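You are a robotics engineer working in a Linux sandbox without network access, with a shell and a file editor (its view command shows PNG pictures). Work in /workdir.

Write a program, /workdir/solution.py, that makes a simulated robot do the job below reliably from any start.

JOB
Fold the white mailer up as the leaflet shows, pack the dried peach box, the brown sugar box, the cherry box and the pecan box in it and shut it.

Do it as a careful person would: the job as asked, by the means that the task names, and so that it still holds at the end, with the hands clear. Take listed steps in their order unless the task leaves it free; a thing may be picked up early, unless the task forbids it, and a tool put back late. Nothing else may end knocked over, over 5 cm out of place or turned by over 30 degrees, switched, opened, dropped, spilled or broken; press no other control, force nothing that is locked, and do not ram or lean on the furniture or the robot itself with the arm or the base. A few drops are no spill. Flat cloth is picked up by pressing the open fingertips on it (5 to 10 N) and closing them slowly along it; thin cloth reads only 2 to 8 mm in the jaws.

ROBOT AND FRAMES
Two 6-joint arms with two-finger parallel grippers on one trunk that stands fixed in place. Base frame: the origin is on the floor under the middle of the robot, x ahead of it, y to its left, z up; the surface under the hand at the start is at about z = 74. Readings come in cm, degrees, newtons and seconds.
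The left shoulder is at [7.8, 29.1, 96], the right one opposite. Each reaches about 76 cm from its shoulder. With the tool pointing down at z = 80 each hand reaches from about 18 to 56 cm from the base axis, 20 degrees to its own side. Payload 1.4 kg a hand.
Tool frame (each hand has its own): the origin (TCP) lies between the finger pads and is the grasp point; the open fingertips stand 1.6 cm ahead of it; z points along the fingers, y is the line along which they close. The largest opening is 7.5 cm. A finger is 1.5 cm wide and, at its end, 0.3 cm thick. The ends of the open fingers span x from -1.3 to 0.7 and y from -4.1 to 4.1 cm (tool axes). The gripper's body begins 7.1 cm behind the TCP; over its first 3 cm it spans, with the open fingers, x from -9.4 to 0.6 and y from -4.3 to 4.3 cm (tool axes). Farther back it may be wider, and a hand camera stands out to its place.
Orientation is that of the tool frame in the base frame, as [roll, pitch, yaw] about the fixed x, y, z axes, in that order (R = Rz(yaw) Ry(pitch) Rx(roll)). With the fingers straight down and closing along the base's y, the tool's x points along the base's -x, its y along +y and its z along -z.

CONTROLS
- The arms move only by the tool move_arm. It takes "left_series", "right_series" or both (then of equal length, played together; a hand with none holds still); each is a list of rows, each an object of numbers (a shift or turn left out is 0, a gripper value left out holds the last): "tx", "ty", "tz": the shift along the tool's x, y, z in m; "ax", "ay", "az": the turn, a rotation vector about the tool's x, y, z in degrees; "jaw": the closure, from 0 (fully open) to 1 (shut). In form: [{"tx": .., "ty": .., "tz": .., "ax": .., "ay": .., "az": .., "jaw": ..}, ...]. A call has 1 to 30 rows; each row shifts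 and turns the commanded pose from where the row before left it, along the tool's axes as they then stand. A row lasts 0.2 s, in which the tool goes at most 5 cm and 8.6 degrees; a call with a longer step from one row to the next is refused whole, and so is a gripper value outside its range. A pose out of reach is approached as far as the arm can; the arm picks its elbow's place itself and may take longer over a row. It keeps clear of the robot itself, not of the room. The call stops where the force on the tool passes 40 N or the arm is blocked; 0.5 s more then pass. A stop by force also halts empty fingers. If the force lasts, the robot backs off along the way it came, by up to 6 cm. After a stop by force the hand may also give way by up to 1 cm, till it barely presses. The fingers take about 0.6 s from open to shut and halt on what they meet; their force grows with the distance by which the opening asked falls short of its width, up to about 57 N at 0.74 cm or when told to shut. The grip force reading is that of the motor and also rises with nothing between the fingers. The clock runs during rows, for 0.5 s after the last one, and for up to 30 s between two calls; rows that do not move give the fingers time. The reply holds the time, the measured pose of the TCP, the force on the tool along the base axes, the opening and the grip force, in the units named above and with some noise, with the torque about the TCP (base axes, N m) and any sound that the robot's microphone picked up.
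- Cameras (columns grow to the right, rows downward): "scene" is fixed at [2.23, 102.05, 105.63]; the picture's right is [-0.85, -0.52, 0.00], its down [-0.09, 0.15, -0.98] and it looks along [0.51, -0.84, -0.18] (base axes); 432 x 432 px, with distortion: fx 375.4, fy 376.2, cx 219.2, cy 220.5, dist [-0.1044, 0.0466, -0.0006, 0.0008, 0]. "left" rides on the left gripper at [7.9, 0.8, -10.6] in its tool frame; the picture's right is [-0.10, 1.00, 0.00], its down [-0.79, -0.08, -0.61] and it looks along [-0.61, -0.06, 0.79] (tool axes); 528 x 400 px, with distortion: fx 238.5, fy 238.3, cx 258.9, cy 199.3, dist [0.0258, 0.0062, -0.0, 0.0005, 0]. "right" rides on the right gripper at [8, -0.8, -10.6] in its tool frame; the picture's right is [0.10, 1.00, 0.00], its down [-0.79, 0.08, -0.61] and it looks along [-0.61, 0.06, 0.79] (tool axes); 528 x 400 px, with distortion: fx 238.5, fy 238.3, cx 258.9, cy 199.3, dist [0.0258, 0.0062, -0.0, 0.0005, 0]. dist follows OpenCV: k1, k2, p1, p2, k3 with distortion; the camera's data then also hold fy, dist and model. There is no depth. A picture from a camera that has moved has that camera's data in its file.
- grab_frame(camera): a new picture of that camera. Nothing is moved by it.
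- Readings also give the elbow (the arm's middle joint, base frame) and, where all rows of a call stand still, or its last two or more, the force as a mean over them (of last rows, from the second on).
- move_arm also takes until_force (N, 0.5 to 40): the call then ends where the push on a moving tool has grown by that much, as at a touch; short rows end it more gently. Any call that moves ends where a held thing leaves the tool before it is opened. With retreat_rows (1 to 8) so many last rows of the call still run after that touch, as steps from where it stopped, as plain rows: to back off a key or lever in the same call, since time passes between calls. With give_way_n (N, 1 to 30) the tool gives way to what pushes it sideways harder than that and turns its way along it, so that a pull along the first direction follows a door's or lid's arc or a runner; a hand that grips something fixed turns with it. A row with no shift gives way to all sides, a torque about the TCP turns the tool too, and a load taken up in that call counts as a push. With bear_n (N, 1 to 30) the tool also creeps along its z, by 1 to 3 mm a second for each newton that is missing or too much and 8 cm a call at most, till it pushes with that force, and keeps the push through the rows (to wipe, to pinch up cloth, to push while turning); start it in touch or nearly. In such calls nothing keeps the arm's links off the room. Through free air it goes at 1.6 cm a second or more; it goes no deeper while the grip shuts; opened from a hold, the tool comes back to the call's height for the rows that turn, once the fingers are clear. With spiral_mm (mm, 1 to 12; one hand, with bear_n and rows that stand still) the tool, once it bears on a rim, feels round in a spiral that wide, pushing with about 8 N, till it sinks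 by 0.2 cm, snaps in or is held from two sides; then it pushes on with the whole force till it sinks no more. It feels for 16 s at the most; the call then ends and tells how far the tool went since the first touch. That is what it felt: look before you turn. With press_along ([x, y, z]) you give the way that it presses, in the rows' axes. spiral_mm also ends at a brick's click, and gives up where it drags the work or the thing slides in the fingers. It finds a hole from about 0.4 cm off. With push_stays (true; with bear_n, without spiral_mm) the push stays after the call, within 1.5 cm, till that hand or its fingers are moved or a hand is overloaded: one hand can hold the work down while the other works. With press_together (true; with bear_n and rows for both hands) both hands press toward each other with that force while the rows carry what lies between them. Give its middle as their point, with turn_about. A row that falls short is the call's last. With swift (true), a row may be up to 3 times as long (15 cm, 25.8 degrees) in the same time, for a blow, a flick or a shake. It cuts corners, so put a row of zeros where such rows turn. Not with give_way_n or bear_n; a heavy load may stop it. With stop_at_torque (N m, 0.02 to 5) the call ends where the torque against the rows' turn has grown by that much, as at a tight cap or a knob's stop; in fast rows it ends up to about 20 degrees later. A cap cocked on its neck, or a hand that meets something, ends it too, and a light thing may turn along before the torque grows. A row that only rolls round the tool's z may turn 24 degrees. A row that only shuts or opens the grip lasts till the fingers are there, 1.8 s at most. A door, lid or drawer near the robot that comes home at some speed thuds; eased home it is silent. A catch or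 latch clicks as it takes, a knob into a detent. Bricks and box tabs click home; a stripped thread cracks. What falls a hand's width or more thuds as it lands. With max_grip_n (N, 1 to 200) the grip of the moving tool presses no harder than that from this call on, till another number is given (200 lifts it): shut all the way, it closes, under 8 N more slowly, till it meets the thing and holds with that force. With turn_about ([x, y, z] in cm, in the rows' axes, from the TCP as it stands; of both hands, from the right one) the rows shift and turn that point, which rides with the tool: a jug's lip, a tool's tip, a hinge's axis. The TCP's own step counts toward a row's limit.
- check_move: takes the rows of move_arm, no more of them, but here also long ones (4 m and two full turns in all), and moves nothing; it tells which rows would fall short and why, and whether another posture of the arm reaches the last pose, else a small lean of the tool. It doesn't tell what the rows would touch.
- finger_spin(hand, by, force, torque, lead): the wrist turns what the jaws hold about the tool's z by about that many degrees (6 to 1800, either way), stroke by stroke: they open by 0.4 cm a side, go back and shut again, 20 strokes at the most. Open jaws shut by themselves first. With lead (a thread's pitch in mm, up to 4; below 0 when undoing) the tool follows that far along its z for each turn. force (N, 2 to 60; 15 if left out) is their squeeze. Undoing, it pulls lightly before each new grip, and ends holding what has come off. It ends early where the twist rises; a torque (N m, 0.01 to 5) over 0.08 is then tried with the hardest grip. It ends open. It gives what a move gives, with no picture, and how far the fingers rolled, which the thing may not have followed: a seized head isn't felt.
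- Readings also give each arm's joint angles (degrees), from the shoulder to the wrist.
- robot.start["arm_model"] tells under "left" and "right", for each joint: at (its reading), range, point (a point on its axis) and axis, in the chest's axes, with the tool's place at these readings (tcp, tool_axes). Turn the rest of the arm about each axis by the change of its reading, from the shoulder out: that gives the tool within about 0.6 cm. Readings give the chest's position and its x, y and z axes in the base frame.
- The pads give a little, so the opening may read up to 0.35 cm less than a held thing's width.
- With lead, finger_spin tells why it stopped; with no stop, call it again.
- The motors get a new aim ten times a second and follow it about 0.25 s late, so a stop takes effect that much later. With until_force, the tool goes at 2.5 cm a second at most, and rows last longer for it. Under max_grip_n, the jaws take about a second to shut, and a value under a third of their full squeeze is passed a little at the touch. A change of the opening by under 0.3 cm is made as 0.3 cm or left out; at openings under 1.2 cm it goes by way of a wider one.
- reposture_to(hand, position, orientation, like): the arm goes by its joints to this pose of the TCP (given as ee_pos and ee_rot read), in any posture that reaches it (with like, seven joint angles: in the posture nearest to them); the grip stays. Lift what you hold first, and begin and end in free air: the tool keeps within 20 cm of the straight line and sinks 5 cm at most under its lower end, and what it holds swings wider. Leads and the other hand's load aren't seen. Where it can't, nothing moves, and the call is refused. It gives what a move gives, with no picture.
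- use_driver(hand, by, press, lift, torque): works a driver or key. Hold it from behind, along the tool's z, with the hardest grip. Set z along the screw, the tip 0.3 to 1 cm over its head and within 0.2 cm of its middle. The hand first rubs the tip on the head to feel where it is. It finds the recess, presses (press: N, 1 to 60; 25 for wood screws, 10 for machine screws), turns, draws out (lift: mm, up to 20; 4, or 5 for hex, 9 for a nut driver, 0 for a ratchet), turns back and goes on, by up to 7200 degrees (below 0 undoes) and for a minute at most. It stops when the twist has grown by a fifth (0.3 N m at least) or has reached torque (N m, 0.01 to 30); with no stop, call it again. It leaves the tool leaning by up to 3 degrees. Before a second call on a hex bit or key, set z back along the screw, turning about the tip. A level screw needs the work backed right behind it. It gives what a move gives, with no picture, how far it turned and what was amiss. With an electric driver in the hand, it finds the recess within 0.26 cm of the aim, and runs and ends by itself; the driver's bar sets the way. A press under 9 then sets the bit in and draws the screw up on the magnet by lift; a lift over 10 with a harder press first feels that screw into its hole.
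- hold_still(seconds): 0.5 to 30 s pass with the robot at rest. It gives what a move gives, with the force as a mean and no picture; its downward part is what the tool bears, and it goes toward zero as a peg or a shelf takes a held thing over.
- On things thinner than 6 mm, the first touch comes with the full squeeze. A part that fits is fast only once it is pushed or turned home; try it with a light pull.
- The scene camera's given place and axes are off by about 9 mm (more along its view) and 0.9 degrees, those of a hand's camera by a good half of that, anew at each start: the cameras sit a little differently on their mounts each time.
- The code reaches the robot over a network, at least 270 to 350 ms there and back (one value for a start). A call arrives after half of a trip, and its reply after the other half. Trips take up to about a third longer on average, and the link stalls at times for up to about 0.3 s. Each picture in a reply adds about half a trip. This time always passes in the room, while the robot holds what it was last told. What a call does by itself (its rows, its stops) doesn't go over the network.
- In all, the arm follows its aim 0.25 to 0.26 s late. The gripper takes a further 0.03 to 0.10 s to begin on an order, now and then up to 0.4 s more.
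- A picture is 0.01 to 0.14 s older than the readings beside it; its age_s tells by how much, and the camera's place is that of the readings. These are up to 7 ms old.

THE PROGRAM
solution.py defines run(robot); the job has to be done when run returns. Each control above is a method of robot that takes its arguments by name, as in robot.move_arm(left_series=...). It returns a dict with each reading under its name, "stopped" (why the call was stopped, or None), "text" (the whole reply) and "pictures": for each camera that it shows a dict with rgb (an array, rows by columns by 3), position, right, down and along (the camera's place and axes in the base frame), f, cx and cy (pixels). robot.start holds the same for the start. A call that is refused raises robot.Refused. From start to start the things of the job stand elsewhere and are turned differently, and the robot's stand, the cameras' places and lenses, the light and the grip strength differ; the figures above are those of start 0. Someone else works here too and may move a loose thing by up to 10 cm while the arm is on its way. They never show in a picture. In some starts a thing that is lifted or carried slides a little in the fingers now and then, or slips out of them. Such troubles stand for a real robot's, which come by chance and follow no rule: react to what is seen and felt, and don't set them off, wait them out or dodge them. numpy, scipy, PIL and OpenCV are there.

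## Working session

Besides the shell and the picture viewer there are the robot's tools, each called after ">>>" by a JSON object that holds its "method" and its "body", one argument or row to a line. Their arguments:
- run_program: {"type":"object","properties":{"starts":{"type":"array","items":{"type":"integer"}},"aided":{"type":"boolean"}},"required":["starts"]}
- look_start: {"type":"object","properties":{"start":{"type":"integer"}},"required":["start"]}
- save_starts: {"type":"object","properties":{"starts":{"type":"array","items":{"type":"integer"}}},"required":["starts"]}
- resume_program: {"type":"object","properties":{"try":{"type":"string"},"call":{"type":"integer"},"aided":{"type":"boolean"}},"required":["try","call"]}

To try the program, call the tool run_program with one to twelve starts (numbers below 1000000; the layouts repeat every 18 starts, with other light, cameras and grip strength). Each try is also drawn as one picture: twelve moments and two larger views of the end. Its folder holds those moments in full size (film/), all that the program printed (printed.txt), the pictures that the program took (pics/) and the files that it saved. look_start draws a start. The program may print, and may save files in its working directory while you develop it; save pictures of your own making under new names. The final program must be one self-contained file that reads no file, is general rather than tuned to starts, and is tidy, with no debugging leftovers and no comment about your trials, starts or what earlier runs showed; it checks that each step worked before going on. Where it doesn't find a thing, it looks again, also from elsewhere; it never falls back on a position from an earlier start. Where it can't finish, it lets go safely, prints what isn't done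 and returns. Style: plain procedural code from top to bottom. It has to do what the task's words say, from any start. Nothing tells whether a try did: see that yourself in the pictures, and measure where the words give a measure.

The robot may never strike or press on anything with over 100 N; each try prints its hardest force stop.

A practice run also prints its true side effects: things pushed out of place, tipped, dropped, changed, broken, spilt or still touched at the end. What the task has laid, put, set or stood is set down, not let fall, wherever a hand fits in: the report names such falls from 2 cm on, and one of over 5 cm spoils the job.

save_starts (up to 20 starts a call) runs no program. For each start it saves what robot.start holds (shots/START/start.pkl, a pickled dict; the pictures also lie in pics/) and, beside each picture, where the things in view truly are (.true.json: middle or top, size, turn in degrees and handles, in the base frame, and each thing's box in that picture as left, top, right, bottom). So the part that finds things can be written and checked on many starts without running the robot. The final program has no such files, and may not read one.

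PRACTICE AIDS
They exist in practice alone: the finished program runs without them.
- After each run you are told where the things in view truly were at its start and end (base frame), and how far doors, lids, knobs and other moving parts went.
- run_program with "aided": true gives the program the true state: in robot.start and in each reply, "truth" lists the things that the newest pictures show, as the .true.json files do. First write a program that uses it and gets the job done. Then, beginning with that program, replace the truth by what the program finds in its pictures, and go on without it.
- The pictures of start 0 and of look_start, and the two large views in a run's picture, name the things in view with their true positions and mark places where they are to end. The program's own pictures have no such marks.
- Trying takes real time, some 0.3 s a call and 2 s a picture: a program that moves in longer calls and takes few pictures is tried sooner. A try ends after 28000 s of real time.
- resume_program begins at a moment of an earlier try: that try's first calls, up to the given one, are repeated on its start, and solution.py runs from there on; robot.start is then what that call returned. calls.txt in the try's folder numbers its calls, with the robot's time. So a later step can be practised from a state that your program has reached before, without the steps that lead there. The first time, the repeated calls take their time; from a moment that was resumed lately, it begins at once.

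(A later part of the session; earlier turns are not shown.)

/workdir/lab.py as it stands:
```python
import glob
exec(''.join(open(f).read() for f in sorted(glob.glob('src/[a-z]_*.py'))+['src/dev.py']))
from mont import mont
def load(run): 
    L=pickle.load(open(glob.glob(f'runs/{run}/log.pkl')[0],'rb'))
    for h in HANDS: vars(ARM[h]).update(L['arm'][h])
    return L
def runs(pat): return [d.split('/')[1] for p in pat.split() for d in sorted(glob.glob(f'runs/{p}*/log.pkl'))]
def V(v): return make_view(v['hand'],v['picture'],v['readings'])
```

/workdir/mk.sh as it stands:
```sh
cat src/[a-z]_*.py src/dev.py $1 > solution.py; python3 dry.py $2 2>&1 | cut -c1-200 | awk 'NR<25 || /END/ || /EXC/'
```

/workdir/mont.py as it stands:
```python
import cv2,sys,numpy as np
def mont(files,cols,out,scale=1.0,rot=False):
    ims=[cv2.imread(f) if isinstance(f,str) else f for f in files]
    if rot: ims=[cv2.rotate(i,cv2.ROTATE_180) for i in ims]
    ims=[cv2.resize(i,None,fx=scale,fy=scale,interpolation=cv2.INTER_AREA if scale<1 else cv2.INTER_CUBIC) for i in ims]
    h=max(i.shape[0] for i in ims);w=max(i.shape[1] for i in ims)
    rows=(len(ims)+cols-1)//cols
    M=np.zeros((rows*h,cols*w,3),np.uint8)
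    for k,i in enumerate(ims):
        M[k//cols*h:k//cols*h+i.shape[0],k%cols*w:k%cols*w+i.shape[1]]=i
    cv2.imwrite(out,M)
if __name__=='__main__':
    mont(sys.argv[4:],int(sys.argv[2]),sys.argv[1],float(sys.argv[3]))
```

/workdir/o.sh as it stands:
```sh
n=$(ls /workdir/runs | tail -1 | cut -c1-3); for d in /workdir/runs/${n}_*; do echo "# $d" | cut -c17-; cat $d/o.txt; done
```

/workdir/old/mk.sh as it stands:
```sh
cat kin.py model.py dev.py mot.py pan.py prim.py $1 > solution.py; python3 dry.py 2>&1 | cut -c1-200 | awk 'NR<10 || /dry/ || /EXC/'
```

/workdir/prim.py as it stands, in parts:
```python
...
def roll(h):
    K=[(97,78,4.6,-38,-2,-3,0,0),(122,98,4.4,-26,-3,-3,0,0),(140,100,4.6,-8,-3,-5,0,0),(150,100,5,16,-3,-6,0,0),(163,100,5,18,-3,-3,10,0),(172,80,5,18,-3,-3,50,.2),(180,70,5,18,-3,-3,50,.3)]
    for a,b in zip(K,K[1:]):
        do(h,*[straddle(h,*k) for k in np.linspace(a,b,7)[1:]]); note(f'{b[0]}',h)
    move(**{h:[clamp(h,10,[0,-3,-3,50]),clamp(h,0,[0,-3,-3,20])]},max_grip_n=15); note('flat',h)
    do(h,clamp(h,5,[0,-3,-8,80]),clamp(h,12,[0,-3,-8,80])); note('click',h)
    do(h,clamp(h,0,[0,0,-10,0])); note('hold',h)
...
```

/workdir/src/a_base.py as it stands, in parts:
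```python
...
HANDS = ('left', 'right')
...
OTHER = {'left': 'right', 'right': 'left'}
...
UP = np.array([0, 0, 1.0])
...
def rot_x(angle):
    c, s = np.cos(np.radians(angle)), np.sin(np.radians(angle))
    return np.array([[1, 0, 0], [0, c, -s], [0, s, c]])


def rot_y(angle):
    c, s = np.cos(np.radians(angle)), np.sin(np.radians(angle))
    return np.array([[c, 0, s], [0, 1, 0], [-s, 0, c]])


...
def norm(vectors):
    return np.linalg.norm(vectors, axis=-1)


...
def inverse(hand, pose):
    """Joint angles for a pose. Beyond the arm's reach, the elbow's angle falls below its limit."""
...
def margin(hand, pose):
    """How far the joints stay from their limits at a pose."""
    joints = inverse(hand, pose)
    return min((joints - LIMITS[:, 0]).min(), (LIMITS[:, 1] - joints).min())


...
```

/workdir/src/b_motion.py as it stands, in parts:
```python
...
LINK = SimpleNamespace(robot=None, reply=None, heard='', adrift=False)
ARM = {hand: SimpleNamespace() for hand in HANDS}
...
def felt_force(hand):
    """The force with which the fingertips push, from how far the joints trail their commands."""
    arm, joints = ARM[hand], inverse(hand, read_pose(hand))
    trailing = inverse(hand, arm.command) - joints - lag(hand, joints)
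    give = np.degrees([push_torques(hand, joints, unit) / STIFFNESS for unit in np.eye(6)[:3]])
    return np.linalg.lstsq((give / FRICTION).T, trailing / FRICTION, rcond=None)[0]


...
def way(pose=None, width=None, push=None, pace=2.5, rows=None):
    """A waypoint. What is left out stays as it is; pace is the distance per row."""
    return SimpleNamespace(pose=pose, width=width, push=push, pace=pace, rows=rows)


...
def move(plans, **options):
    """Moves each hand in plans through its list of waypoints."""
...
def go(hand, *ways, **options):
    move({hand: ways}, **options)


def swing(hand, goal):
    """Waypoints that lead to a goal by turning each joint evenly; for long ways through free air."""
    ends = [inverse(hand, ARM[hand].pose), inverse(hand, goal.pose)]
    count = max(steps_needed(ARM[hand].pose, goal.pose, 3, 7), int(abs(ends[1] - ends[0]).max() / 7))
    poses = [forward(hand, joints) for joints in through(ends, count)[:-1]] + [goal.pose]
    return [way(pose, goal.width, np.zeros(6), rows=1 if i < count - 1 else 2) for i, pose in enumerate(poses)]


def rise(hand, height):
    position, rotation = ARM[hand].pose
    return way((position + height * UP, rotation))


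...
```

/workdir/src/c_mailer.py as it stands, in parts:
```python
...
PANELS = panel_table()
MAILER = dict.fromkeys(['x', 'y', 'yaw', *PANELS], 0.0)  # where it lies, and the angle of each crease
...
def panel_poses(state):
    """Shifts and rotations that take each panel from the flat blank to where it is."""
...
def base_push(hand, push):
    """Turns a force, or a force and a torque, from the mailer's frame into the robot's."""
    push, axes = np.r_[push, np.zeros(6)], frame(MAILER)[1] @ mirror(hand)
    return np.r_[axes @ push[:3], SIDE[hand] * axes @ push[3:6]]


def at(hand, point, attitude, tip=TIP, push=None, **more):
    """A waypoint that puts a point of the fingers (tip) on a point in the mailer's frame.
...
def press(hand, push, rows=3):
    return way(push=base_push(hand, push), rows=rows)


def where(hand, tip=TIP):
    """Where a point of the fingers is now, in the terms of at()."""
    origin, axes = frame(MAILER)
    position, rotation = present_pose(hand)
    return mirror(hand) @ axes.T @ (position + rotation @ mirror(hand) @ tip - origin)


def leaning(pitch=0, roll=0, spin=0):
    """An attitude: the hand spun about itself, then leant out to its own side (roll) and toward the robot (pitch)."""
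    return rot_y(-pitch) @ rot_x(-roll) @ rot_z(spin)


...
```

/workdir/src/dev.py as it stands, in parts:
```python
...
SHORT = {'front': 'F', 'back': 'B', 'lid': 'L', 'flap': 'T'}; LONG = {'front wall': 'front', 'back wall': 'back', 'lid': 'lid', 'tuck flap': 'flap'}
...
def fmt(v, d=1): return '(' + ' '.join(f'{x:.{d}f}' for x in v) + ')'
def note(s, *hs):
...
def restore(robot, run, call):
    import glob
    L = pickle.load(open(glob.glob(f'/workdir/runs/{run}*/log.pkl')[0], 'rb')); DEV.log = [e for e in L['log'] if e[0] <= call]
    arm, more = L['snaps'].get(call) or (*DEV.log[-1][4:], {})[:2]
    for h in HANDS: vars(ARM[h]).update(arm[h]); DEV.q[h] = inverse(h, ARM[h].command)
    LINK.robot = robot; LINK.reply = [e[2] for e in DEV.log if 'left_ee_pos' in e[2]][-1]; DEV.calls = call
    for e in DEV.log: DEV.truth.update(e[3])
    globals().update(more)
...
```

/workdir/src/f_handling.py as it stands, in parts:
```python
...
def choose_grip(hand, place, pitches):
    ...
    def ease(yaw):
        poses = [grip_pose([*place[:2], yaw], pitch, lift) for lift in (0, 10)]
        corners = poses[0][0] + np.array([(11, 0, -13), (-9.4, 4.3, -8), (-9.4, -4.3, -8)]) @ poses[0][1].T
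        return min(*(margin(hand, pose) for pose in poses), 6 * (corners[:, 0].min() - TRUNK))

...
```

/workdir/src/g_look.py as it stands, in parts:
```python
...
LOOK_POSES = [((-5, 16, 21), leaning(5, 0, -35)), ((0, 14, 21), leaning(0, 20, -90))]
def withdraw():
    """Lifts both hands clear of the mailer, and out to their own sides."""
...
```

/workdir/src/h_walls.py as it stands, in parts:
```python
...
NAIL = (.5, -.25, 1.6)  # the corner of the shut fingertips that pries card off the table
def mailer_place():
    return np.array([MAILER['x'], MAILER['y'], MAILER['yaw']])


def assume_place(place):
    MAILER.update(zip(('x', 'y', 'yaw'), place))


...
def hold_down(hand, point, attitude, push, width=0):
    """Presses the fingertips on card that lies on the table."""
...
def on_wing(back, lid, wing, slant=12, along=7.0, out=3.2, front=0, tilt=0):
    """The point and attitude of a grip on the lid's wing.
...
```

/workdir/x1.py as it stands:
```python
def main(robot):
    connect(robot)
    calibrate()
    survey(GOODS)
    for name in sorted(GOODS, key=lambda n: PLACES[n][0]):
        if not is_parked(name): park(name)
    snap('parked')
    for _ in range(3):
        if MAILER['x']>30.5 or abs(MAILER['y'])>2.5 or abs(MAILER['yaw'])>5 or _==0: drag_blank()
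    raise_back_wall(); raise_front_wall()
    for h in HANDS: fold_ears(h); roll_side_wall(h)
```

```bash
cd /workdir && sed -i 's/np.array(\[(11, 0, -13), (-9.4, 4.3, -8), (-9.4, -4.3, -8)\])/np.array([(11, 2, -13), (11, -2, -13), (-9.4, 4, -8), (-9.4, -4, -8)])/' src/f_handling.py && sh mk.sh x1.py | grep -v 'FAR'
```

```text
SLAB park:907>set_down:877 1.0 right 6
REACH raise_back_wall:1031 1.1 left [  1.  81.  27.  87.  41. -13.]
END real 6 cpu 6 221
```

>>> {"method": "run_program", "body": {
  "starts": [0,2,3,9],
  "aided": true
}}

```text
start 0: the program ran to its end; ended at 297 s after 136 calls; force stops 0; side effects: gift lid is still touched; picture: runs/081_start0/film.png
truly, at the start (base frame, cm): white mailer middle [32.7, 3.9, 74.1], turned -121.0 degrees; dried peach box middle [41.7, 36.2, 75.2], turned 7.0 degrees; white mailer inside top [33.0, 3.7, 74.3], turned -121.0 degrees; brown sugar box middle [65.2, -26.3, 75.2], turned 140.0 degrees; cherry box middle [58.5, 17.9, 75.0], turned 167.0 degrees; pecan box middle [48.6, -32.9, 75.0], turned 155.0 degrees; white mailer right back ear middle [34.7, -11.6, 74.1], turned to 0.0 degrees (shut 90.0, open 0.0); white mailer right outer wall middle [25.7, -7.7, 74.1], turned to -0.0 degrees (shut 90.0, open 0.0); white mailer right wall top middle [23.7, -11.1, 74.1], turned to 0.0 degrees (shut 90.0, open 0.0); white mailer right inner wall middle [21.7, -14.5, 74.1], turned to 0.0 degrees (shut 90.0, open 0.0); white mailer right lid wing middle [43.5, -15.9, 74.1], turned to 0.0 degrees (shut 90.0, open 0.0); white mailer left front ear middle [30.7, 19.4, 74.1], turned to -0.0 degrees (shut 90.0, open 0.0); white mailer back wall middle [41.1, -1.2, 74.1], turned to -0.0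 degrees (shut 90.0, open 0.0); white mailer front wall middle [24.3, 8.9, 74.1], turned to 0.0 degrees (shut 90.0, open 0.0); white mailer right front ear middle [18.1, -1.7, 74.1], turned to -0.0 degrees (shut 90.0, open 0.0); white mailer left outer wall middle [39.6, 15.4, 74.1], turned to 0.0 degrees (shut 90.0, open 0.0)
truly, at the end (base frame, cm): white mailer middle [27.9, -0.5, 74.2], turned -96.0 degrees; dried peach box middle [41.7, 36.2, 75.2], turned 7.0 degrees; white mailer inside top [28.3, -0.5, 74.3], turned -96.0 degrees; brown sugar box middle [42.2, -39.2, 75.2], turned -179.0 degrees; cherry box middle [30.3, 38.4, 75.0], turned 119.0 degrees; pecan box middle [31.5, -39.0, 75.0], turned -179.0 degrees; white mailer back wall middle [37.6, -1.5, 74.2], turned to -0.0 degrees (shut 90.0, open 0.0); white mailer lid middle [47.2, -2.5, 74.1], turned to 0.0 degrees (shut 90.0, open 0.0); white mailer left lid wing middle [48.4, 8.9, 74.2], turned to 0.1 degrees (shut 90.0, open 0.0); white mailer right lid wing middle [46.0, -13.9, 74.2], turned to 0.1 degrees (shut 90.0, open 0.0); white mailer right back ear middle [36.2, -13.7, 74.2], turned to 0.0 degrees (shut 90.0, open 0.0); white mailer left back ear middle [38.8, 10.7, 74.2], turned to 0.0 degrees (shut 90.0, open 0.0); white mailer tuck flap middle [56.4, -3.5, 74.2], turned to -0.0 degrees (shut 90.0, open 0.0); white mailer right outer wall middle [26.5, -13.9, 74.2], turned to 0.0 degrees (shut 90.0, open 0.0); white mailer right wall top middle [26.1, -17.9, 74.2], turned to -0.1 degrees (shut 90.0, open 0.0); white mailer left wall top middle [29.7, 16.9, 74.2], turned to -0.0 degrees (shut 90.0, open 0.0)
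truly, parts that move: white mailer right back ear turns from 90 (shut) to 0 (open) degrees: 0 at the start, 0 to 0 on the way, 0 at the end; white mailer right outer wall turns from 90 (shut) to 0 (open) degrees: -0 at the start, -0 to -0 on the way, 0 at the end; white mailer right wall top turns from 90 (shut) to 0 (open) degrees: 0 at the start, -0.1 to 0 on the way, -0.1 at the end; white mailer right inner wall turns from 90 (shut) to 0 (open) degrees: 0 at the start, 0 to 0.1 on the way, 0.1 at the end; white mailer right lid wing turns from 90 (shut) to 0 (open) degrees: 0 at the start, 0 to 0.1 on the way, 0.1 at the end; white mailer left front ear turns from 90 (shut) to 0 (open) degrees: -0 at the start, -0 to -0 on the way, 0 at the end; white mailer back wall turns from 90 (shut) to 0 (open) degrees: -0 at the start, -0 to -0 on the way, -0 at the end; white mailer front wall turns from 90 (shut) to 0 (open) degrees: 0 at the start, 0 to 0 on the way, 0 at the end

start 2: the program ran to its end; ended at 264 s after 130 calls; force stops 1, the hardest at 65 N; side effects: gift lid is still touched; picture: runs/081_start2/film.png
truly, at the start (base frame, cm): white mailer middle [39.0, 1.5, 74.1], turned -98.0 degrees; dried peach box middle [56.1, 38.4, 75.2], turned -106.0 degrees; white mailer inside top [39.4, 1.5, 74.3], turned -98.0 degrees; brown sugar box middle [49.1, -33.2, 75.2], turned 78.0 degrees; cherry box middle [35.1, 34.0, 75.0], turned 117.0 degrees; pecan box middle [29.1, -28.4, 75.0], turned 1.0 degrees; white mailer left front ear middle [31.1, 15.0, 74.1], turned to -0.0 degrees (shut 90.0, open 0.0); white mailer right front ear middle [27.8, -9.3, 74.1], turned to -0.0 degrees (shut 90.0, open 0.0); white mailer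 left outer wall middle [40.9, 14.9, 74.1], turned to 0.0 degrees (shut 90.0, open 0.0); white mailer left wall top middle [41.4, 18.8, 74.1], turned to 0.0 degrees (shut 90.0, open 0.0); white mailer front wall middle [29.4, 2.8, 74.1], turned to 0.0 degrees (shut 90.0, open 0.0); white mailer left inner wall middle [41.9, 22.7, 74.1], turned to 0.0 degrees (shut 90.0, open 0.0); white mailer right outer wall middle [37.2, -11.9, 74.1], turned to -0.0 degrees (shut 90.0, open 0.0); white mailer right wall top middle [36.7, -15.8, 74.1], turned to 0.0 degrees (shut 90.0, open 0.0); white mailer right inner wall middle [36.2, -19.7, 74.1], turned to 0.0 degrees (shut 90.0, open 0.0); white mailer left back ear middle [50.3, 12.4, 74.1], turned to 0.0 degrees (shut 90.0, open 0.0)
truly, at the end (base frame, cm): white mailer middle [30.5, 0.4, 74.2], turned -93.0 degrees; dried peach box middle [43.7, 39.1, 75.2], turned 180.0 degrees; white mailer inside top [30.9, 0.3, 74.3], turned -93.0 degrees; brown sugar box middle [43.5, -38.9, 75.2], turned 1.0 degrees; cherry box middle [32.7, 39.2, 75.0], turned 180.0 degrees; pecan box middle [32.5, -39.0, 75.0], turned 1.0 degrees; white mailer lid middle [50.0, -0.5, 74.1], turned to 0.0 degrees (shut 90.0, open 0.0); white mailer back wall middle [40.3, -0.1, 74.2], turned to -0.0 degrees (shut 90.0, open 0.0); white mailer left lid wing middle [50.5, 10.9, 74.5], turned to 6.5 degrees (shut 90.0, open 0.0); white mailer right lid wing middle [49.4, -12.0, 74.2], turned to 0.1 degrees (shut 90.0, open 0.0); white mailer right back ear middle [39.6, -12.3, 74.2], turned to 0.0 degrees (shut 90.0, open 0.0); white mailer left back ear middle [40.8, 12.2, 74.2], turned to 0.0 degrees (shut 90.0, open 0.0); white mailer tuck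 flap middle [59.2, -1.0, 74.2], turned to -0.0 degrees (shut 90.0, open 0.0); white mailer right outer wall middle [29.9, -13.1, 74.2], turned to 0.0 degrees (shut 90.0, open 0.0); white mailer right wall top middle [29.7, -17.1, 74.2], turned to -0.0 degrees (shut 90.0, open 0.0); white mailer left wall top middle [31.3, 17.8, 74.2], turned to -0.0 degrees (shut 90.0, open 0.0)
truly, parts that move: white mailer left front ear turns from 90 (shut) to 0 (open) degrees: -0 at the start, -0 to -0 on the way, 0 at the end; white mailer right front ear turns from 90 (shut) to 0 (open) degrees: -0 at the start, -0 to -0 on the way, 0 at the end; white mailer left outer wall turns from 90 (shut) to 0 (open) degrees: 0 at the start, 0 to 0 on the way, 0 at the end; white mailer left wall top turns from 90 (shut) to 0 (open) degrees: 0 at the start, 0 to 0 on the way, -0 at the end; white mailer front wall turns from 90 (shut) to 0 (open) degrees: 0 at the start, 0 to 0 on the way, 0 at the end; white mailer left inner wall turns from 90 (shut) to 0 (open) degrees: 0 at the start, 0 to 0 on the way, 0 at the end; white mailer right outer wall turns from 90 (shut) to 0 (open) degrees: -0 at the start, -0 to -0 on the way, 0 at the end; white mailer right wall top turns from 90 (shut) to 0 (open) degrees: 0 at the start, 0 to 0 on the way, -0 at the end

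start 3: the program ran to its end; ended at 669 s after 270 calls; force stops 0; side effects: gift is still touched; gift right side is still touched; gift right inner is still touched; picture: runs/081_start3/film.png
truly, at the start (base frame, cm): white mailer middle [41.4, 12.7, 74.1], turned -93.0 degrees; dried peach box middle [43.8, 47.1, 75.2], turned -127.0 degrees; white mailer inside top [41.8, 12.7, 74.3], turned -93.0 degrees; brown sugar box middle [59.0, -24.7, 75.2], turned -115.0 degrees; cherry box middle [56.9, 33.0, 75.0], turned 15.0 degrees; pecan box middle [48.6, -16.8, 75.0], turned -150.0 degrees; white mailer left front ear middle [32.4, 25.5, 74.1], turned to -0.0 degrees (shut 90.0, open 0.0); white mailer front wall middle [31.6, 13.3, 74.1], turned to 0.0 degrees (shut 90.0, open 0.0); white mailer left outer wall middle [42.2, 26.2, 74.1], turned to 0.0 degrees (shut 90.0, open 0.0); white mailer left wall top middle [42.4, 30.2, 74.1], turned to 0.0 degrees (shut 90.0, open 0.0); white mailer left inner wall middle [42.6, 34.1, 74.1], turned to 0.0 degrees (shut 90.0, open 0.0); white mailer left back ear middle [51.8, 24.4, 74.1], turned to 0.0 degrees (shut 90.0, open 0.0); white mailer right front ear middle [31.0, 1.0, 74.1], turned to -0.0 degrees (shut 90.0, open 0.0); white mailer back wall middle [51.2, 12.1, 74.1], turned to -0.0 degrees (shut 90.0, open 0.0); white mailer right outer wall middle [40.6, -0.8, 74.1], turned to -0.0 degrees (shut 90.0, open 0.0); white mailer right wall top middle [40.4, -4.8, 74.1], turned to 0.0 degrees (shut 90.0, open 0.0)
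truly, at the end (base frame, cm): white mailer middle [38.4, -0.1, 74.1], turned -77.0 degrees; dried peach box middle [43.8, 47.1, 75.2], turned -127.0 degrees; white mailer inside top [38.8, 0.0, 74.3], turned -77.0 degrees; brown sugar box middle [43.9, -38.7, 75.2], turned -179.0 degrees; cherry box middle [30.3, 38.8, 75.0], turned -62.0 degrees; pecan box middle [32.5, -38.8, 75.0], turned -178.0 degrees; white mailer right inner wall middle [40.2, -7.9, 78.1], turned to 77.5 degrees (shut 90.0, open 0.0); white mailer right outer wall middle [40.6, -9.6, 77.8], turned to 90.3 degrees (shut 90.0, open 0.0); white mailer right front ear middle [37.1, -10.1, 77.7], turned to 90.0 degrees (shut 90.0, open 0.0); white mailer right wall top middle [40.5, -9.3, 81.5], turned to 84.6 degrees (shut 90.0, open 0.0); white mailer left outer wall middle [35.4, 13.1, 74.2], turned to 0.5 degrees (shut 90.0, open 0.0); white mailer right back ear middle [43.9, -8.6, 77.7], turned to 90.0 degrees (shut 90.0, open 0.0); white mailer left back ear middle [41.9, 13.3, 77.7], turned to -1.8 degrees (shut 90.0, open 0.0); white mailer left front ear middle [28.0, 9.5, 77.6], turned to -38.6 degrees (shut 90.0, open 0.0); white mailer front wall middle [32.3, -1.5, 77.8], turned to 88.3 degrees (shut 90.0, open 0.0); white mailer back wall middle [44.5, 1.3, 77.8], turned to 88.6 degrees (shut 90.0, open 0.0)
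truly, parts that move: white mailer left front ear turns from 90 (shut) to 0 (open) degrees: -0 at the start, -73.9 to -0 on the way, -38.6 at the end; white mailer front wall turns from 90 (shut) to 0 (open) degrees: 0 at the start, 0 to 160.1 on the way, 88.3 at the end; white mailer left outer wall turns from 90 (shut) to 0 (open) degrees: 0 at the start, -1.2 to 2.2 on the way, 0.5 at the end; white mailer left wall top turns from 90 (shut) to 0 (open) degrees: 0 at the start, 0 to 45.5 on the way, 22.8 at the end; white mailer left inner wall turns from 90 (shut) to 0 (open) degrees: 0 at the start, 0 to 20.9 on the way, 5.5 at the end; white mailer left back ear turns from 90 (shut) to 0 (open) degrees: 0 at the start, -78.9 to 17.4 on the way, -1.8 at the end; white mailer right front ear turns from 90 (shut) to 0 (open) degrees: -0 at the start, -73.9 to 164.5 on the way, 90 at the end; white mailer back wall turns from 90 (shut) to 0 (open) degrees: -0 at the start, -0 to 161.9 on the way, 88.6 at the end

start 9: the program ran to its end; ended at 273 s after 132 calls; force stops 0; side effects: gift lid is still touched; picture: runs/081_start9/film.png
truly, at the start (base frame, cm): white mailer middle [32.7, -8.9, 74.1], turned -96.0 degrees; dried peach box middle [49.9, 15.7, 75.2], turned -158.0 degrees; white mailer inside top [33.1, -9.0, 74.3], turned -96.0 degrees; brown sugar box middle [58.2, -31.2, 75.2], turned -18.0 degrees; cherry box middle [38.1, 25.1, 75.0], turned 136.0 degrees; pecan box middle [53.8, -42.3, 75.0], turned -35.0 degrees; white mailer left front ear middle [24.4, 4.3, 74.1], turned to -0.0 degrees (shut 90.0, open 0.0); white mailer left outer wall middle [34.1, 4.5, 74.1], turned to 0.0 degrees (shut 90.0, open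 0.0); white mailer left wall top middle [34.5, 8.5, 74.1], turned to 0.0 degrees (shut 90.0, open 0.0); white mailer right outer wall middle [31.3, -22.3, 74.1], turned to -0.0 degrees (shut 90.0, open 0.0); white mailer right front ear middle [21.8, -20.1, 74.1], turned to -0.0 degrees (shut 90.0, open 0.0); white mailer left inner wall middle [35.0, 12.4, 74.1], turned to 0.0 degrees (shut 90.0, open 0.0); white mailer right wall top middle [30.9, -26.3, 74.1], turned to 0.0 degrees (shut 90.0, open 0.0); white mailer front wall middle [23.0, -7.9, 74.1], turned to 0.0 degrees (shut 90.0, open 0.0); white mailer right inner wall middle [30.5, -30.2, 74.1], turned to 0.0 degrees (shut 90.0, open 0.0); white mailer right back ear middle [41.1, -22.1, 74.1], turned to 0.0 degrees (shut 90.0, open 0.0)
truly, at the end (base frame, cm): white mailer middle [29.8, -1.3, 74.2], turned -94.0 degrees; dried peach box middle [42.3, 39.2, 75.2], turned 180.0 degrees; white mailer inside top [30.2, -1.3, 74.3], turned -94.0 degrees; brown sugar box middle [44.2, -38.5, 75.2], turned 2.0 degrees; cherry box middle [31.5, 39.4, 75.0], turned -180.0 degrees; pecan box middle [33.5, -39.5, 75.0], turned 0.0 degrees; white mailer left lid wing middle [50.0, 8.8, 74.2], turned to 0.2 degrees (shut 90.0, open 0.0); white mailer left back ear middle [40.3, 10.3, 74.2], turned to 0.0 degrees (shut 90.0, open 0.0); white mailer back wall middle [39.6, -1.9, 74.1], turned to -0.0 degrees (shut 90.0, open 0.0); white mailer lid middle [49.2, -2.6, 74.1], turned to 0.0 degrees (shut 90.0, open 0.0); white mailer right lid wing middle [48.5, -14.0, 74.2], turned to 0.1 degrees (shut 90.0, open 0.0); white mailer right back ear middle [38.7, -14.2, 74.2], turned to 0.0 degrees (shut 90.0, open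 0.0); white mailer tuck flap middle [58.5, -3.2, 74.2], turned to -0.0 degrees (shut 90.0, open 0.0); white mailer left outer wall middle [30.7, 12.2, 74.2], turned to 0.0 degrees (shut 90.0, open 0.0); white mailer left wall top middle [31.0, 16.2, 74.2], turned to -0.0 degrees (shut 90.0, open 0.0); white mailer right outer wall middle [28.9, -14.8, 74.2], turned to 0.0 degrees (shut 90.0, open 0.0)
truly, parts that move: white mailer left front ear turns from 90 (shut) to 0 (open) degrees: -0 at the start, -0 to -0 on the way, 0 at the end; white mailer left outer wall turns from 90 (shut) to 0 (open) degrees: 0 at the start, 0 to 0 on the way, 0 at the end; white mailer left wall top turns from 90 (shut) to 0 (open) degrees: 0 at the start, 0 to 0 on the way, -0 at the end; white mailer right outer wall turns from 90 (shut) to 0 (open) degrees: -0 at the start, -0 to -0 on the way, 0 at the end; white mailer right front ear turns from 90 (shut) to 0 (open) degrees: -0 at the start, -0 to -0 on the way, 0 at the end; white mailer left inner wall turns from 90 (shut) to 0 (open) degrees: 0 at the start, 0 to 0 on the way, 0 at the end; white mailer right wall top turns from 90 (shut) to 0 (open) degrees: 0 at the start, 0 to 0 on the way, -0 at the end; white mailer front wall turns from 90 (shut) to 0 (open) degrees: 0 at the start, 0 to 0 on the way, 0 at the end
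```

```bash
cd /workdir && sh o.sh
```

```text
081_start0
43 cal 101 0.4 tips 1.1 x 2.5 M(32.7 3.9 0.0 -30.7) 
93 == parked 
104 == drag_blank M(29.7 0.7 0.1 -15.7) 
115 == drag_blank M(27.9 -0.1 0.1 -9.2) 
126 == drag_blank M(27.9 -0.5 0.1 -5.8) 
131 touch4 l(20.6 15.5 0.0) e(-0.2 0.1 -0.1) F(0 -6 -4) 
134 pried l(20.4 10.4 4.7) e(-0.3 -3.0 0.0) F(-0 -0 0) 
136 STOP stopped in row 16 (left hand): the arm was blocked (hand on something outside); the commanded pose is now the measured one 
EXC 136 Trouble('stopped in row 16 (left hand): the arm was blocked (hand on something outside); the commanded pose is now the measured one') main:1280>raise_back_wall:1031>go:328>move:324>play:308
END real 314 cpu 13
081_start2
43 cal 106 0.4 tips 0.7 x 1.8 M(39.0 1.5 0.0 -8.0) 
97 see dried  0.00 
109 == parked 
120 == drag_blank M(30.5 0.4 0.1 -2.9) 
125 touch4 l(20.5 15.3 0.1) e(-0.2 -0.0 0.0) F(0 -6 -4) 
128 pried lW=6 l(20.4 10.2 4.5) e(-0.2 -3.0 -0.1) F(-1 -0 1) 
130 STOP stopped in row 16 (left hand): the force on the tool passed its limit at 65 N (the readings are from after the stop); the commanded pose is now the measured one 
EXC 130 Trouble('stopped in row 16 (left hand): the force on the tool passed its limit at 65 N (the readings are from after the stop); the commanded pose is now the measured one') main:1280>raise_back_wall:1031>go:328>move:324>play:308
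END real 278 cpu 18
081_start3
43 cal 60 0.6 tips 0.9 x 2.2 M(41.4 12.7 0.0 -3.4) 
94 == parked 
105 == drag_blank M(32.3 2.4 0.1 2.9) 
116 == drag_blank M(29.0 0.3 0.1 1.7) 
121 touch4 l(20.6 15.2 0.1) e(-0.1 -0.2 0.0) F(0 -6 -4) 
124 pried lW=48 l(20.6 13.1 5.0) e(-0.0 -0.2 0.3) F(0 -5 -3) 
126 scoop lW=24 l(20.5 11.3 3.2) e(0.0 0.2 0.4) F(1 -1 0) w5.02 
127 grip lW=40 l(20.6 11.4 2.5) e(0.1 0.3 0.3) F(-0 -1 -0) w0.2 
131 tilt B=2 L=3 lW=33 rfe=4 rt=1 rI=1 M(37.7 -0.5 6.8 2.3) l(13.6 10.7 19.3) e(-0.6 -0.4 -0.6) F(0 1 1) w0.2 
134 front F=69 B=7 L=1 lW=42 rfe=1 rO=2 M(35.6 -0.2 5.8 -0.6) l(-2.2 11.1 25.8) e(0.3 0.0 -0.6) F(-3 2 1) w0.2 r(-8.5 -0.3 0.6) e(0.4 -0.3 0.3) F(-1 1 -11) 
138 floor F=30 B=41 L=8 lW=36 rO=0 M(40.1 0.1 0.0 -0.6) l(13.8 11.5 11.6) e(-0.2 0.2 -0.6) F(-0 0 1) w0.2 r(-2.5 -0.3 0.6) e(0.5 -0.2 0.3) F(2 1 -16) 
145 over B=162 L=-90 lbe=-79 lW=20 rbe=-79 l(-0.9 11.8 8.9) e(-1.0 0.2 -0.0) F(2 -3 -18) w0.2 
159 == raise_back_wall B=88 L=-45 lbe=-45 lW=22 rbe=-45 
162 over F=156 lfe=-58 rfe=-58 l(-1.6 4.1 2.8) e(-0.5 -0.6 0.9) F(6 -2 -19) 
172 == raise_front_wall F=90 lfe=-39 rfe=-39 
177 pinch B=98 L=-51 lbe=17 lW=29 M(39.8 -0.2 0.1 1.7) l(7.4 6.3 3.6) e(1.5 1.0 0.5) F(-1 -5 -3) w1.65 
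184 pinch B=86 L=-60 lbe=2 lW=22 M(38.1 -0.3 0.0 11.5) l(-5.9 5.5 3.0) e(-0.2 0.0 0.1) F(0 0 0) w1.58 
193 == fold_ears B=85 L=-53 lbe=-2 
197 touch4 l(0.2 25.4 0.2) e(-0.3 0.2 0.0) F(1 -6 -6) 
200 pried lt=38 lI=21 l(0.1 21.7 6.6) e(-0.1 -0.7 0.0) F(0 -4 -3) 
202 under lt=16 lI=7 l(-0.1 23.3 0.2) e(-0.6 0.2 -0.1) F(1 -1 -1) 
207 up lt=23 lI=6 l(-1.5 9.1 4.6) e(-1.1 0.8 -1.1) F(1 -1 0) w7.49 
211 roll140 l(-0.8 6.6 3.4) e(-0.4 -1.3 -0.4) F(0 1 -0) w4.09 
213 roll163 l(-0.3 7.0 2.7) e(0.0 -2.1 -0.6) F(0 -0 -1) w3.8 
215 roll180 l(-0.4 9.0 2.8) e(-0.1 -1.0 -0.4) F(0 -0 -1) w2.11 
217 click l(-1.4 10.2 1.5) e(-1.0 0.4 -1.5) F(0 0 -0) 
226 == roll_side_wall 
231 pinch L=-48 rbe=152 rW=9 r(5.9 6.8 2.2) e(0.2 1.4 -0.8) F(-0 -5 -1) w2.01 
238 pinch F=83 B=89 rfe=164 rbe=88 rW=3 M(38.4 -0.1 0.0 12.7) r(-5.5 5.7 3.0) e(0.2 0.2 0.0) F(-1 -1 -0) w1.58 
247 == fold_ears F=89 L=-46 rfe=86 rW=1 
251 touch4 r(0.1 26.0 0.0) e(-0.4 0.9 -0.1) F(0 -7 -3) 
252 touch4 r(0.1 25.9 0.0) e(-0.4 0.8 -0.1) F(0 -9 -3) 
253 touch2.7 r(0.1 25.3 0.0) e(-0.4 0.1 -0.1) F(0 -8 -2) 
256 pried rt=43 rI=15 r(0.1 21.7 6.6) e(-0.1 -0.7 0.0) F(-0 -4 -2) 
258 under rt=18 rI=2 r(0.5 23.7 0.8) e(0.0 0.6 0.4) F(0 -3 -3) 
263 up rfe=90 rbe=90 rO=90 rt=76 rI=13 r(-0.7 8.2 5.5) e(-0.4 -0.0 -0.3) F(-0 -1 -2) w7.49 
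267 roll140 rt=100 rI=43 r(-0.7 8.0 3.4) e(-0.3 -0.0 -0.3) F(0 -3 -4) w3.86 
269 STOP stopped in row 6 (right hand): the held thing left the tool; the commanded pose is now the measured one F=88 rt=85 rI=78 
EXC 269 Refused('row 1 steps farther than a row can; nothing moved') main:1281>roll_side_wall:1188>go:328>move:324>play:297>call_move:269>f:1229>call:68>_answer:54
END real 809 cpu 20
081_start9
43 cal 83 0.3 tips 1.0 x 2.1 M(32.7 -8.9 0.0 -5.8) 
110 == parked 
121 == drag_blank M(29.8 -1.3 0.1 -4.0) 
126 touch4 l(20.8 15.7 -0.0) e(-0.0 0.3 -0.1) F(0 -6 -5) 
129 pried l(20.7 10.3 4.1) e(-0.1 -3.3 -0.6) F(-0 -0 1) 
131 scoop l(15.5 11.6 2.2) e(-4.8 0.4 -0.6) F(2 -1 -1) w4.96 
132 grip l(14.8 11.5 1.5) e(-5.5 0.4 -0.7) F(2 -0 -1) 
EXC 132 Trouble("the lid's wing is not in the hand") main:1280>raise_back_wall:1036>require:776
END real 291 cpu 17
```

```bash
cd /workdir && for r in $(ls runs | head -56); do f=runs/$r/solution.py; a=$(grep -E "^\s+.*pry\(" $f | sed 's/^ *//' | cut -c1-150 | tr '\n' '|'); [ "$a" != "$b" ] && echo "${r:0:3} $a" | cut -c1-330 && grep -h -E "pry" runs/$r/o.txt 2>/dev/null | cut -c1-110 | head -8; b=$a; done
```

```text
017 pry('left',(20.3,15.1),(0,-1),R,(.5,-.25,1.6),6.45,40)|
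019 pry('left',(20.3,15.1),(0,-1),R,(.5,-.25,1.6),6.45,50)|
10 pry l(20.2 15.1 2.1) e(0.1 0.3 -0.8) F(-1 -5 2) lW=17 
11 pry l(20.2 14.1 4.2) e(0.1 0.9 -0.9) F(-1 -6 0) lW=38 
020 pry('left',(0,24.88),(0,-1),R,(.5,-.25,1.6),15,35,4)|
12 pry l(-0.5 24.7 3.8) e(0.2 -1.6 -0.2) F(-1 -1 1) 
13 pry l(-0.9 22.0 8.1) e(-0.2 -2.0 -0.6) F(-1 -0 2) 
021 
022 pry(h,(20.3,15.1),(0,-1),R,(.5,-.25,1.6),6.45,45,5,2.5)|pry(h,(-13.43,Y),(1,0),R,tip,7.28,38,8,3)|pry(h,(0,24.88),(0,-1),R,(.5,-.25,1.6),13,35,4,1)|
031 pry(h,(20.3,15.1),(0,-1),R,(.5,-.25,1.6),6.45,45,5,2.5)|pry(h,(-13.43,Y),(1,0),R,tip,7.28,38,7,2.5)|pry(h,(0,24.88),(0,-1),R,(.5,-.25,1.6),13,35,4,1)|
11 pry l(20.6 13.8 4.4) e(0.0 0.2 -0.2) F(-0 -5 -2) lW=43 
39 pry l(-8.2 3.2 6.5) e(4.3 -0.3 1.7) F(-1 1 2) M[42.0, 0.2, 74.1] -3 t0 
034 pry(h,(20.3,15.1),(0,-1),R,(.5,-.25,1.6),6.45,45,5,2.5)|pry(h,(-13.43,Y),(1,0),R,tip,7.28,36,6,2.5)|pry(h,(0,24.88),(0,-1),R,(.5,-.25,1.6),13,35,4,1)|
13 pry l(-8.7 2.5 5.4) e(3.6 -0.1 0.9) F(1 -1 -0) 
035 pry(h,(20.3,15.1),(0,-1),R,(.5,-.25,1.6),6.45,45,5,2.5)|pry(h,(-13.43,Y),(1,0),R,tip,7.28,36,9,2.5)|pry(h,(0,24.88),(0,-1),R,(.5,-.25,1.6),13,35,4,1)|
14 pry l(-7.6 2.4 6.1) e(4.6 -0.7 1.6) F(0 1 0) 
038 pry(h,(20.3,15.1),(0,-1),R,(.5,-.25,1.6),6.45,45,5,2)|pry(h,(0,24.88),(0,-1),R,(.5,-.25,1.6),13,35,4,1)|
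12 pry l(20.6 13.8 4.0) e(0.0 0.5 -0.6) F(-1 -6 -0) lW=38 
67 pry l(0.1 21.2 7.4) e(0.0 -1.5 -0.2) F(-1 -1 1) 
043 pry(h,(20.3,15.1),(0,-1),R,(.5,-.25,1.6),6.45,45,5,2)|pry(h,(0,24.88),(0,-1),R,(.5,-.25,1.6),13,35,4,1)|pry(h,(0,24.88),(0,-1),R,tip,8.7,52,5.5,1.5)|
9 pry l(0.1 21.4 6.8) e(0.0 -0.4 -0.2) F(-1 -4 -0) lt=36 lI=25 
044 pry(h,(20.3,15.1),(0,-1),R,(.5,-.25,1.6),6.45,45,5,2)|pry(h,(0,24.88),(0,-1),R,(.5,-.25,1.6),13,35,4,1)|
045 pry(h,(20.3,15.1),(0,-1),R,(.5,-.25,1.6),6.45,45,5,2)|pry(h,(0,24.88),(0,-1),R,tip,8.7,48,5.5,1.5)|
13 pry l(20.6 14.0 3.8) e(0.0 0.7 -0.8) F(-1 -6 0) lW=35 
```

View /workdir/runs/081_start3/film.png

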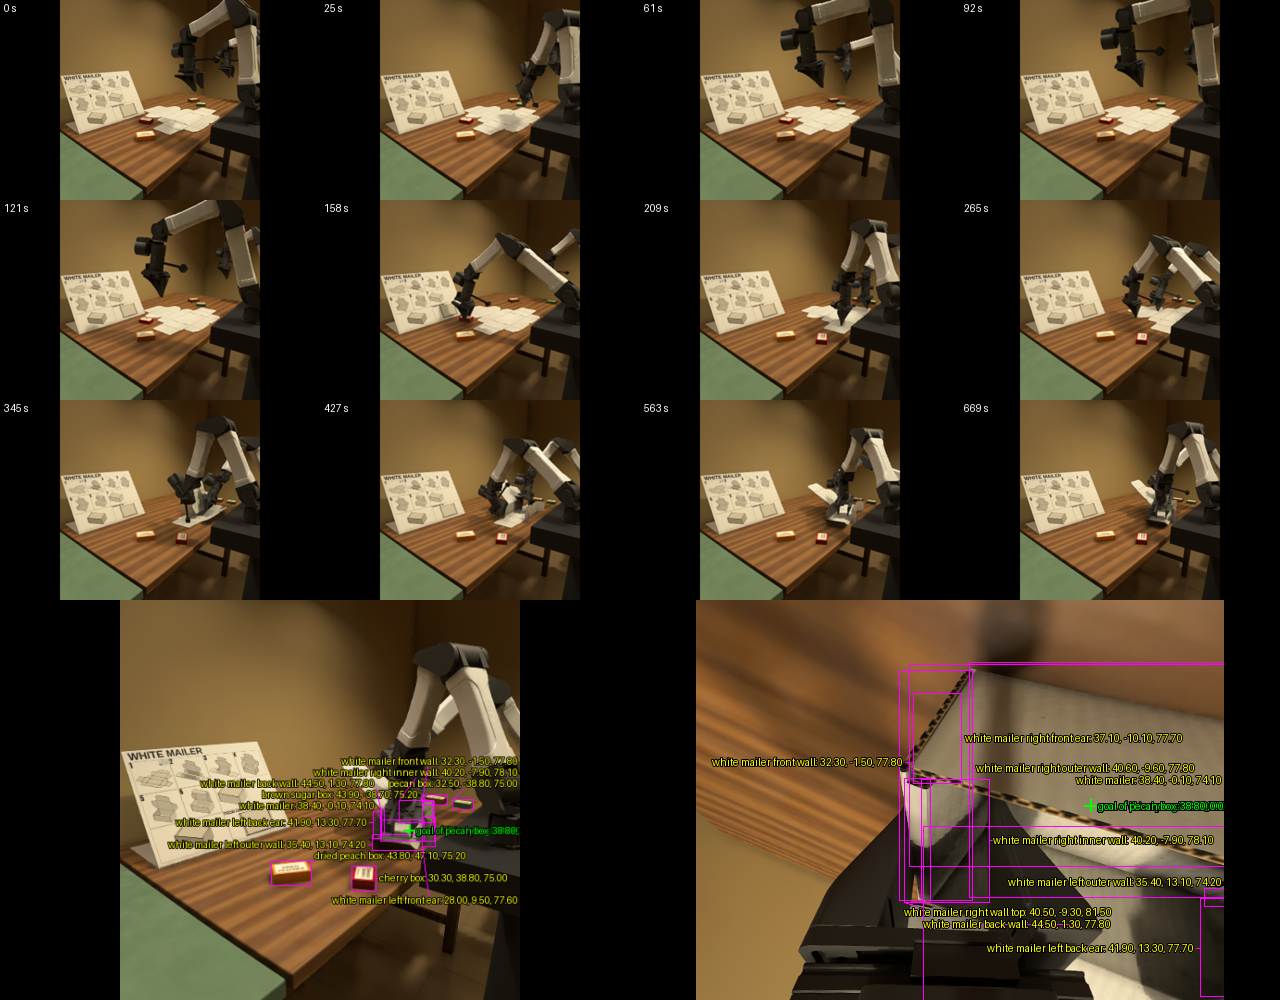

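```bash
cd /workdir && cat >> lab.py <<'E'
def _samples(k,d=.5):
    P=np.array(PANELS[k][3],np.float32); lo,hi=P.min(0),P.max(0)
    G=[(x,y) for x in np.arange(lo[0],hi[0],d) for y in np.arange(lo[1],hi[1],d) if cv2.pointPolygonTest(P,(float(x),float(y)),False)>=0]
    E=[a+(b-a)*t for a,b in zip(P,np.roll(P,-1,0)) for t in np.arange(0,1,d/np.linalg.norm(b-a))]
    return np.c_[np.array(G+E),np.zeros(len(G+E))]
SAMP={}; BACK={v:k for k,v in SHORT.items()}
def boxd(X,lo,hi):
    d=np.maximum(np.array(lo)-X,X-hi); return np.linalg.norm(np.maximum(d,0),axis=1)+np.minimum(d.max(1),0)
def hand_dist(X,w):
    x,y,z=X.T; y=abs(y); t=1.6-z
    return {'fin':np.max([x-.6,(-.5-1.29*t-x)/1.63,-9.2-x,w/2-y,(y-w/2-.23-.3*t)/1.04,-t,t-7.9],0),'body':boxd(X,[-9.4,-4.3,-8.5],[.6,4.3,-6.3]),
       'wr':boxd(X,[-7.4,-3,-20],[-1.4,3,-8.5]),'cam':boxd(X,[7.2,-2.2,-13],[10.2,2.2,-10]),'rod':boxd(X,[-2,-1.2,-12.5],[8,1.2,-10.5])}
def chk(h,g,ang=None,skip=(),lim=1,w=None):
    if not SAMP: SAMP.update({k:_samples(k) for k in PANELS})
    w=(g.width or 0) if w is None else w; p,R=g.pose; out=[]
    if ang is not None:
        for k,s,Q in zip(PANELS,*panel_poses(dict(MAILER,**{BACK[a]:b for a,b in ang.items()}))):
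            for n,d in hand_dist((SAMP[k]@Q.T+s-p)@R,w).items():
                if d.min()-.14<lim and not(SHORT.get(k,k) in skip and n=='fin'): out.append(f'{n}-{SHORT.get(k,k)}:{d.min()-.14:.1f}')
    H=np.array([[x,s*y,z] for s in (1,-1) for x,y,z in ((-9,w/2+2.4,-5.3),(.6,w/2+2.4,-5.3),(-9.4,4.3,-6.3),(.6,4.3,-6.3),(10.6,2.2,-10),(10.6,2.2,-13))])@R.T+p
    return f"{inverse(h,g.pose).round().astype(int)} m{margin(h,g.pose):.0f} z{H[:,2].min()-74:.1f} "+' '.join(out)
E
cat > t8.py <<'E'
from lab import *
h='left'
for sl in (12,20,28):
    assume_place((28.5,0,0)); print(sl,chk(h,at(h,*on_wing(0,0,40,sl),width=5)))
    assume_place((30,0,-3)); print(sl,chk(h,at(h,*on_wing(0,0,40,sl,out=7),width=5)))
    assume_place((40,0,0))
    for k in (dict(tilt=32),dict(front=32),dict(front=76)): print('  ',k,chk(h,at(h,*on_wing(0,0,40,sl,**k))))
    for B,L,W in ((48,4,34),(105,-40,20),(166,-93,20),(96,-52,25)): print('  ',B,chk(h,at(h,*on_wing(B,L,W,sl)),dict(B=B,L=L,lW=W,F=30,lbe=-79*(B>150)-45*(B==96)),('lW',),2))
E
python3 t8.py
```

```text
12 [ 7 82 34 75 40 -4] m13 z1.6 
12 [  5  89   8  99  41 -11] m-11 z4.0 
   {'tilt': 32} [ 7 49 53 57 44 -4] m31 z21.6 
   {'front': 32} [ 7 53 55 52 43 -4] m31 z17.7 
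   {'front': 76} [ 14 -19 138  -3  54  -5] m37 z20.4 
   48 [ 6 40 92 10 39 -9] m27 z9.5 
   105 [  4  28 115  -3  25 -23] m13 z7.9 
   166 [  4  26 140 -34  26 -22] m14 z2.1 
   96 [  4  40  91  25  29 -16] m17 z10.4 
20 [  7  93   7 103  41 -12] m-15 z0.6 
20 [  6  91  -1 118  43 -19] m-30 z3.1 
   {'tilt': 32} [  8  69  12  89  45 -11] m-6 z22.3 
   {'front': 32} [  7  73  12  85  45 -12] m-6 z18.5 
   {'front': 76} [ 15 -15 129  12  56  -9] m44 z22.5 
   48 [  7  45  78  31  41 -17] m29 z11.3 
   105 [  5  29 105  19  30 -33] m18 z9.8 
   166 [  6  23 133 -12  31 -32] m19 z4.0 
   96 [  5  46  76  47  32 -26] m20 z12.1 
28 [  8  95  -2 121  42 -20] m-33 z-0.4 
28 [  7  92 -10 135  45 -25] m-47 z2.1 
   {'tilt': 32} [  9  70   3 107  47 -18] m-19 z22.7 
   {'front': 32} [  8  74   3 103  47 -18] m-15 z18.8 
   {'front': 76} [ 17 -10 119  25  59 -13] m47 z24.6 
   48 [  8  52  61  50  45 -23] m33 z13.2 
   105 [  7  32  95  35  36 -40] m24 z11.8 
   166 [  9  22 126   5  37 -38] m25 z6.1 
   96 [  7  55  58  66  36 -34] m22 z13.7 
```

```bash
cd /workdir && cat >> lab.py <<'E'
def goto(L,c):
    e=[e for e in L['log'] if e[0]<=c and 'left_ee_pos' in e[2]][-1]; LINK.reply=e[2]; MAILER.update(e[5]['MAILER'])
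    for h in HANDS: vars(ARM[h]).update(e[4][h])
    t={}; [t.update(x[3]) for x in L['log'] if x[0]<=c]; return t
E
cat > t8.py <<'E'
from lab import *
for run,cs in (('081_start0',(95,96,106,107)),('081_start3',(96,97)),('081_start9',(112,113))):
    L=load(run)
    for c in cs:
        t=goto(L,c); assume_place([t[k] for k in ('x','y','yaw')]); print(run,c,mailer_place(),*[fmt(where(h))+fmt(felt_force(h),0) for h in HANDS])
E
python3 t8.py
cat > x2.py <<'E'
def pry2(hand, edge, pitch, roll, radius, angle, force, lift, pad=True):
    attitude = rot_x(-roll) @ leaning(pitch); w = 6 if pad else 0; NAIL = (.5, w / 2 if pad else -.25, 1.6)
    def nail(point, **more):
        return at(hand, point, attitude, NAIL, **more)
    edge, inward, holder = np.array([*edge, 0]), np.array([0, -1, 0]), OTHER[hand]
    holding = ARM[holder].push
    start = edge - .8 * inward
    go(hand, nail(start + 4 * UP, width=w), nail(start + UP, rows=3), nail(start, rows=3), press(hand, -2.5 * UP),
       nail(edge, push=3 * inward - 2.5 * UP, rows=3))
    move({hand: [press(hand, force * inward - 2.5 * UP, 5)], holder: [way(push=holding - base_push(hand, inward * max(force - 5, 0)), rows=5)]})
    p = where(hand, NAIL)
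    crease = edge + radius * inward
    go(hand, *[nail(crease - radius * rot_x(a) @ inward, rows=1,
                    push=rot_x(a) @ (force * inward + np.interp(a, (0, 10), (-2, lift)) * UP))
               for a in np.r_[0:16:1.6, np.linspace(16, angle, 6)]])
    note(f'roll {roll} f {force} pad {pad} {fmt(p)} {fmt(where(hand, NAIL))}')
    end = where(hand, NAIL)
    move({hand: [nail(end, push=0, rows=3), nail(edge - 1.5 * inward + end[2] * UP), rise(hand, 3)], holder: [way(push=holding, rows=3)]})
    go(hand, at(hand, edge + 1 * inward + 5 * UP, attitude, width=0), at(hand, edge + 1 * inward + .3 * UP, attitude, push=-6 * UP, rows=5), press(hand, 0), rise(hand, 4)); note('   rest')
def main(robot):
    t = robot.start['t']
    import glob
    run, call = min((('081_start0', 126), ('081_start9', 121), ('081_start2', 120)), key=lambda a: abs(t - [e[2]['t'] for e in pickle.load(open(f'/workdir/runs/{a[0]}/log.pkl', 'rb'))['log'] if e[0] == a[1] - 2][0]))
    restore(robot, run, call)
    for hand, trials in (('left', ((8, 8, 1), (8, 6, 1), (8, 4, 1))), ('right', ((12, 8, 0), (12, 6, 0), (12, 4, 0)))):
        hold_down(OTHER[hand], (15, 3), rot_x(-30) @ rot_y(-10), -14 * UP)
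        go(hand, *swing(hand, at(hand, [20, 17, 7], leaning(12))))
        for roll, f, pad in trials: pry2(hand, (20.3, 15.1), 12, roll, 6.45, 28, f, 2, pad)
        withdraw(); move({h: swing(h, at(h, *LOOK_POSES[1], width=0)) for h in HANDS})
E
sh mk.sh x2.py
```

```text
081_start0 95 [ 32.7    3.9  -30.67] (2.2 19.8 0.2)(-0 0 -6) (2.1 19.5 0.3)(-0 0 -5)
081_start0 96 [ 29.7    0.7  -15.71] (-2.8 16.7 0.3)(-3 0 -5) (3.4 20.1 0.3)(1 -4 -9)
081_start0 106 [ 29.7    0.7  -15.71] (2.0 19.7 0.3)(0 0 -7) (2.0 19.6 0.3)(-0 0 -5)
081_start0 107 [27.9  -0.1  -9.18] (0.1 18.7 0.3)(-3 0 -5) (2.2 19.7 0.3)(1 -3 -7)
081_start3 96 [41.4  12.7  -3.43] (1.0 19.0 0.2)(0 0 -7) (1.1 19.9 0.2)(-0 -0 -6)
081_start3 97 [32.3   2.4   2.86] (-1.4 16.6 0.3)(-2 -1 -6) (-4.2 22.6 0.2)(-2 -2 -4)
081_start9 112 [32.7  -8.9  -5.77] (2.6 18.7 0.2)(1 0 -6) (2.0 20.0 0.3)(0 -0 -7)
081_start9 113 [29.8 -1.3 -4. ] (-0.9 21.0 0.3)(-2 3 -6) (1.4 18.0 0.3)(-1 3 -7)
FAR  -58.2 [58.24 20.41 90.68]
FAR pry2:1278 -58.9 [58.91 17.63 83.51]
FAR pry2:1280 -58.9 [58.87 16.83 83.51]
FAR pry2:1283 -58.9 [58.87 16.83 83.51]
FAR pry2:1288 -58.9 [58.94 18.33 86.54]
FAR pry2:1289 -58.8 [58.84 16.07 93.54]
FAR withdraw:924 -58.8 [58.84 20.36 98.44]
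END real 2 cpu 2 160
```

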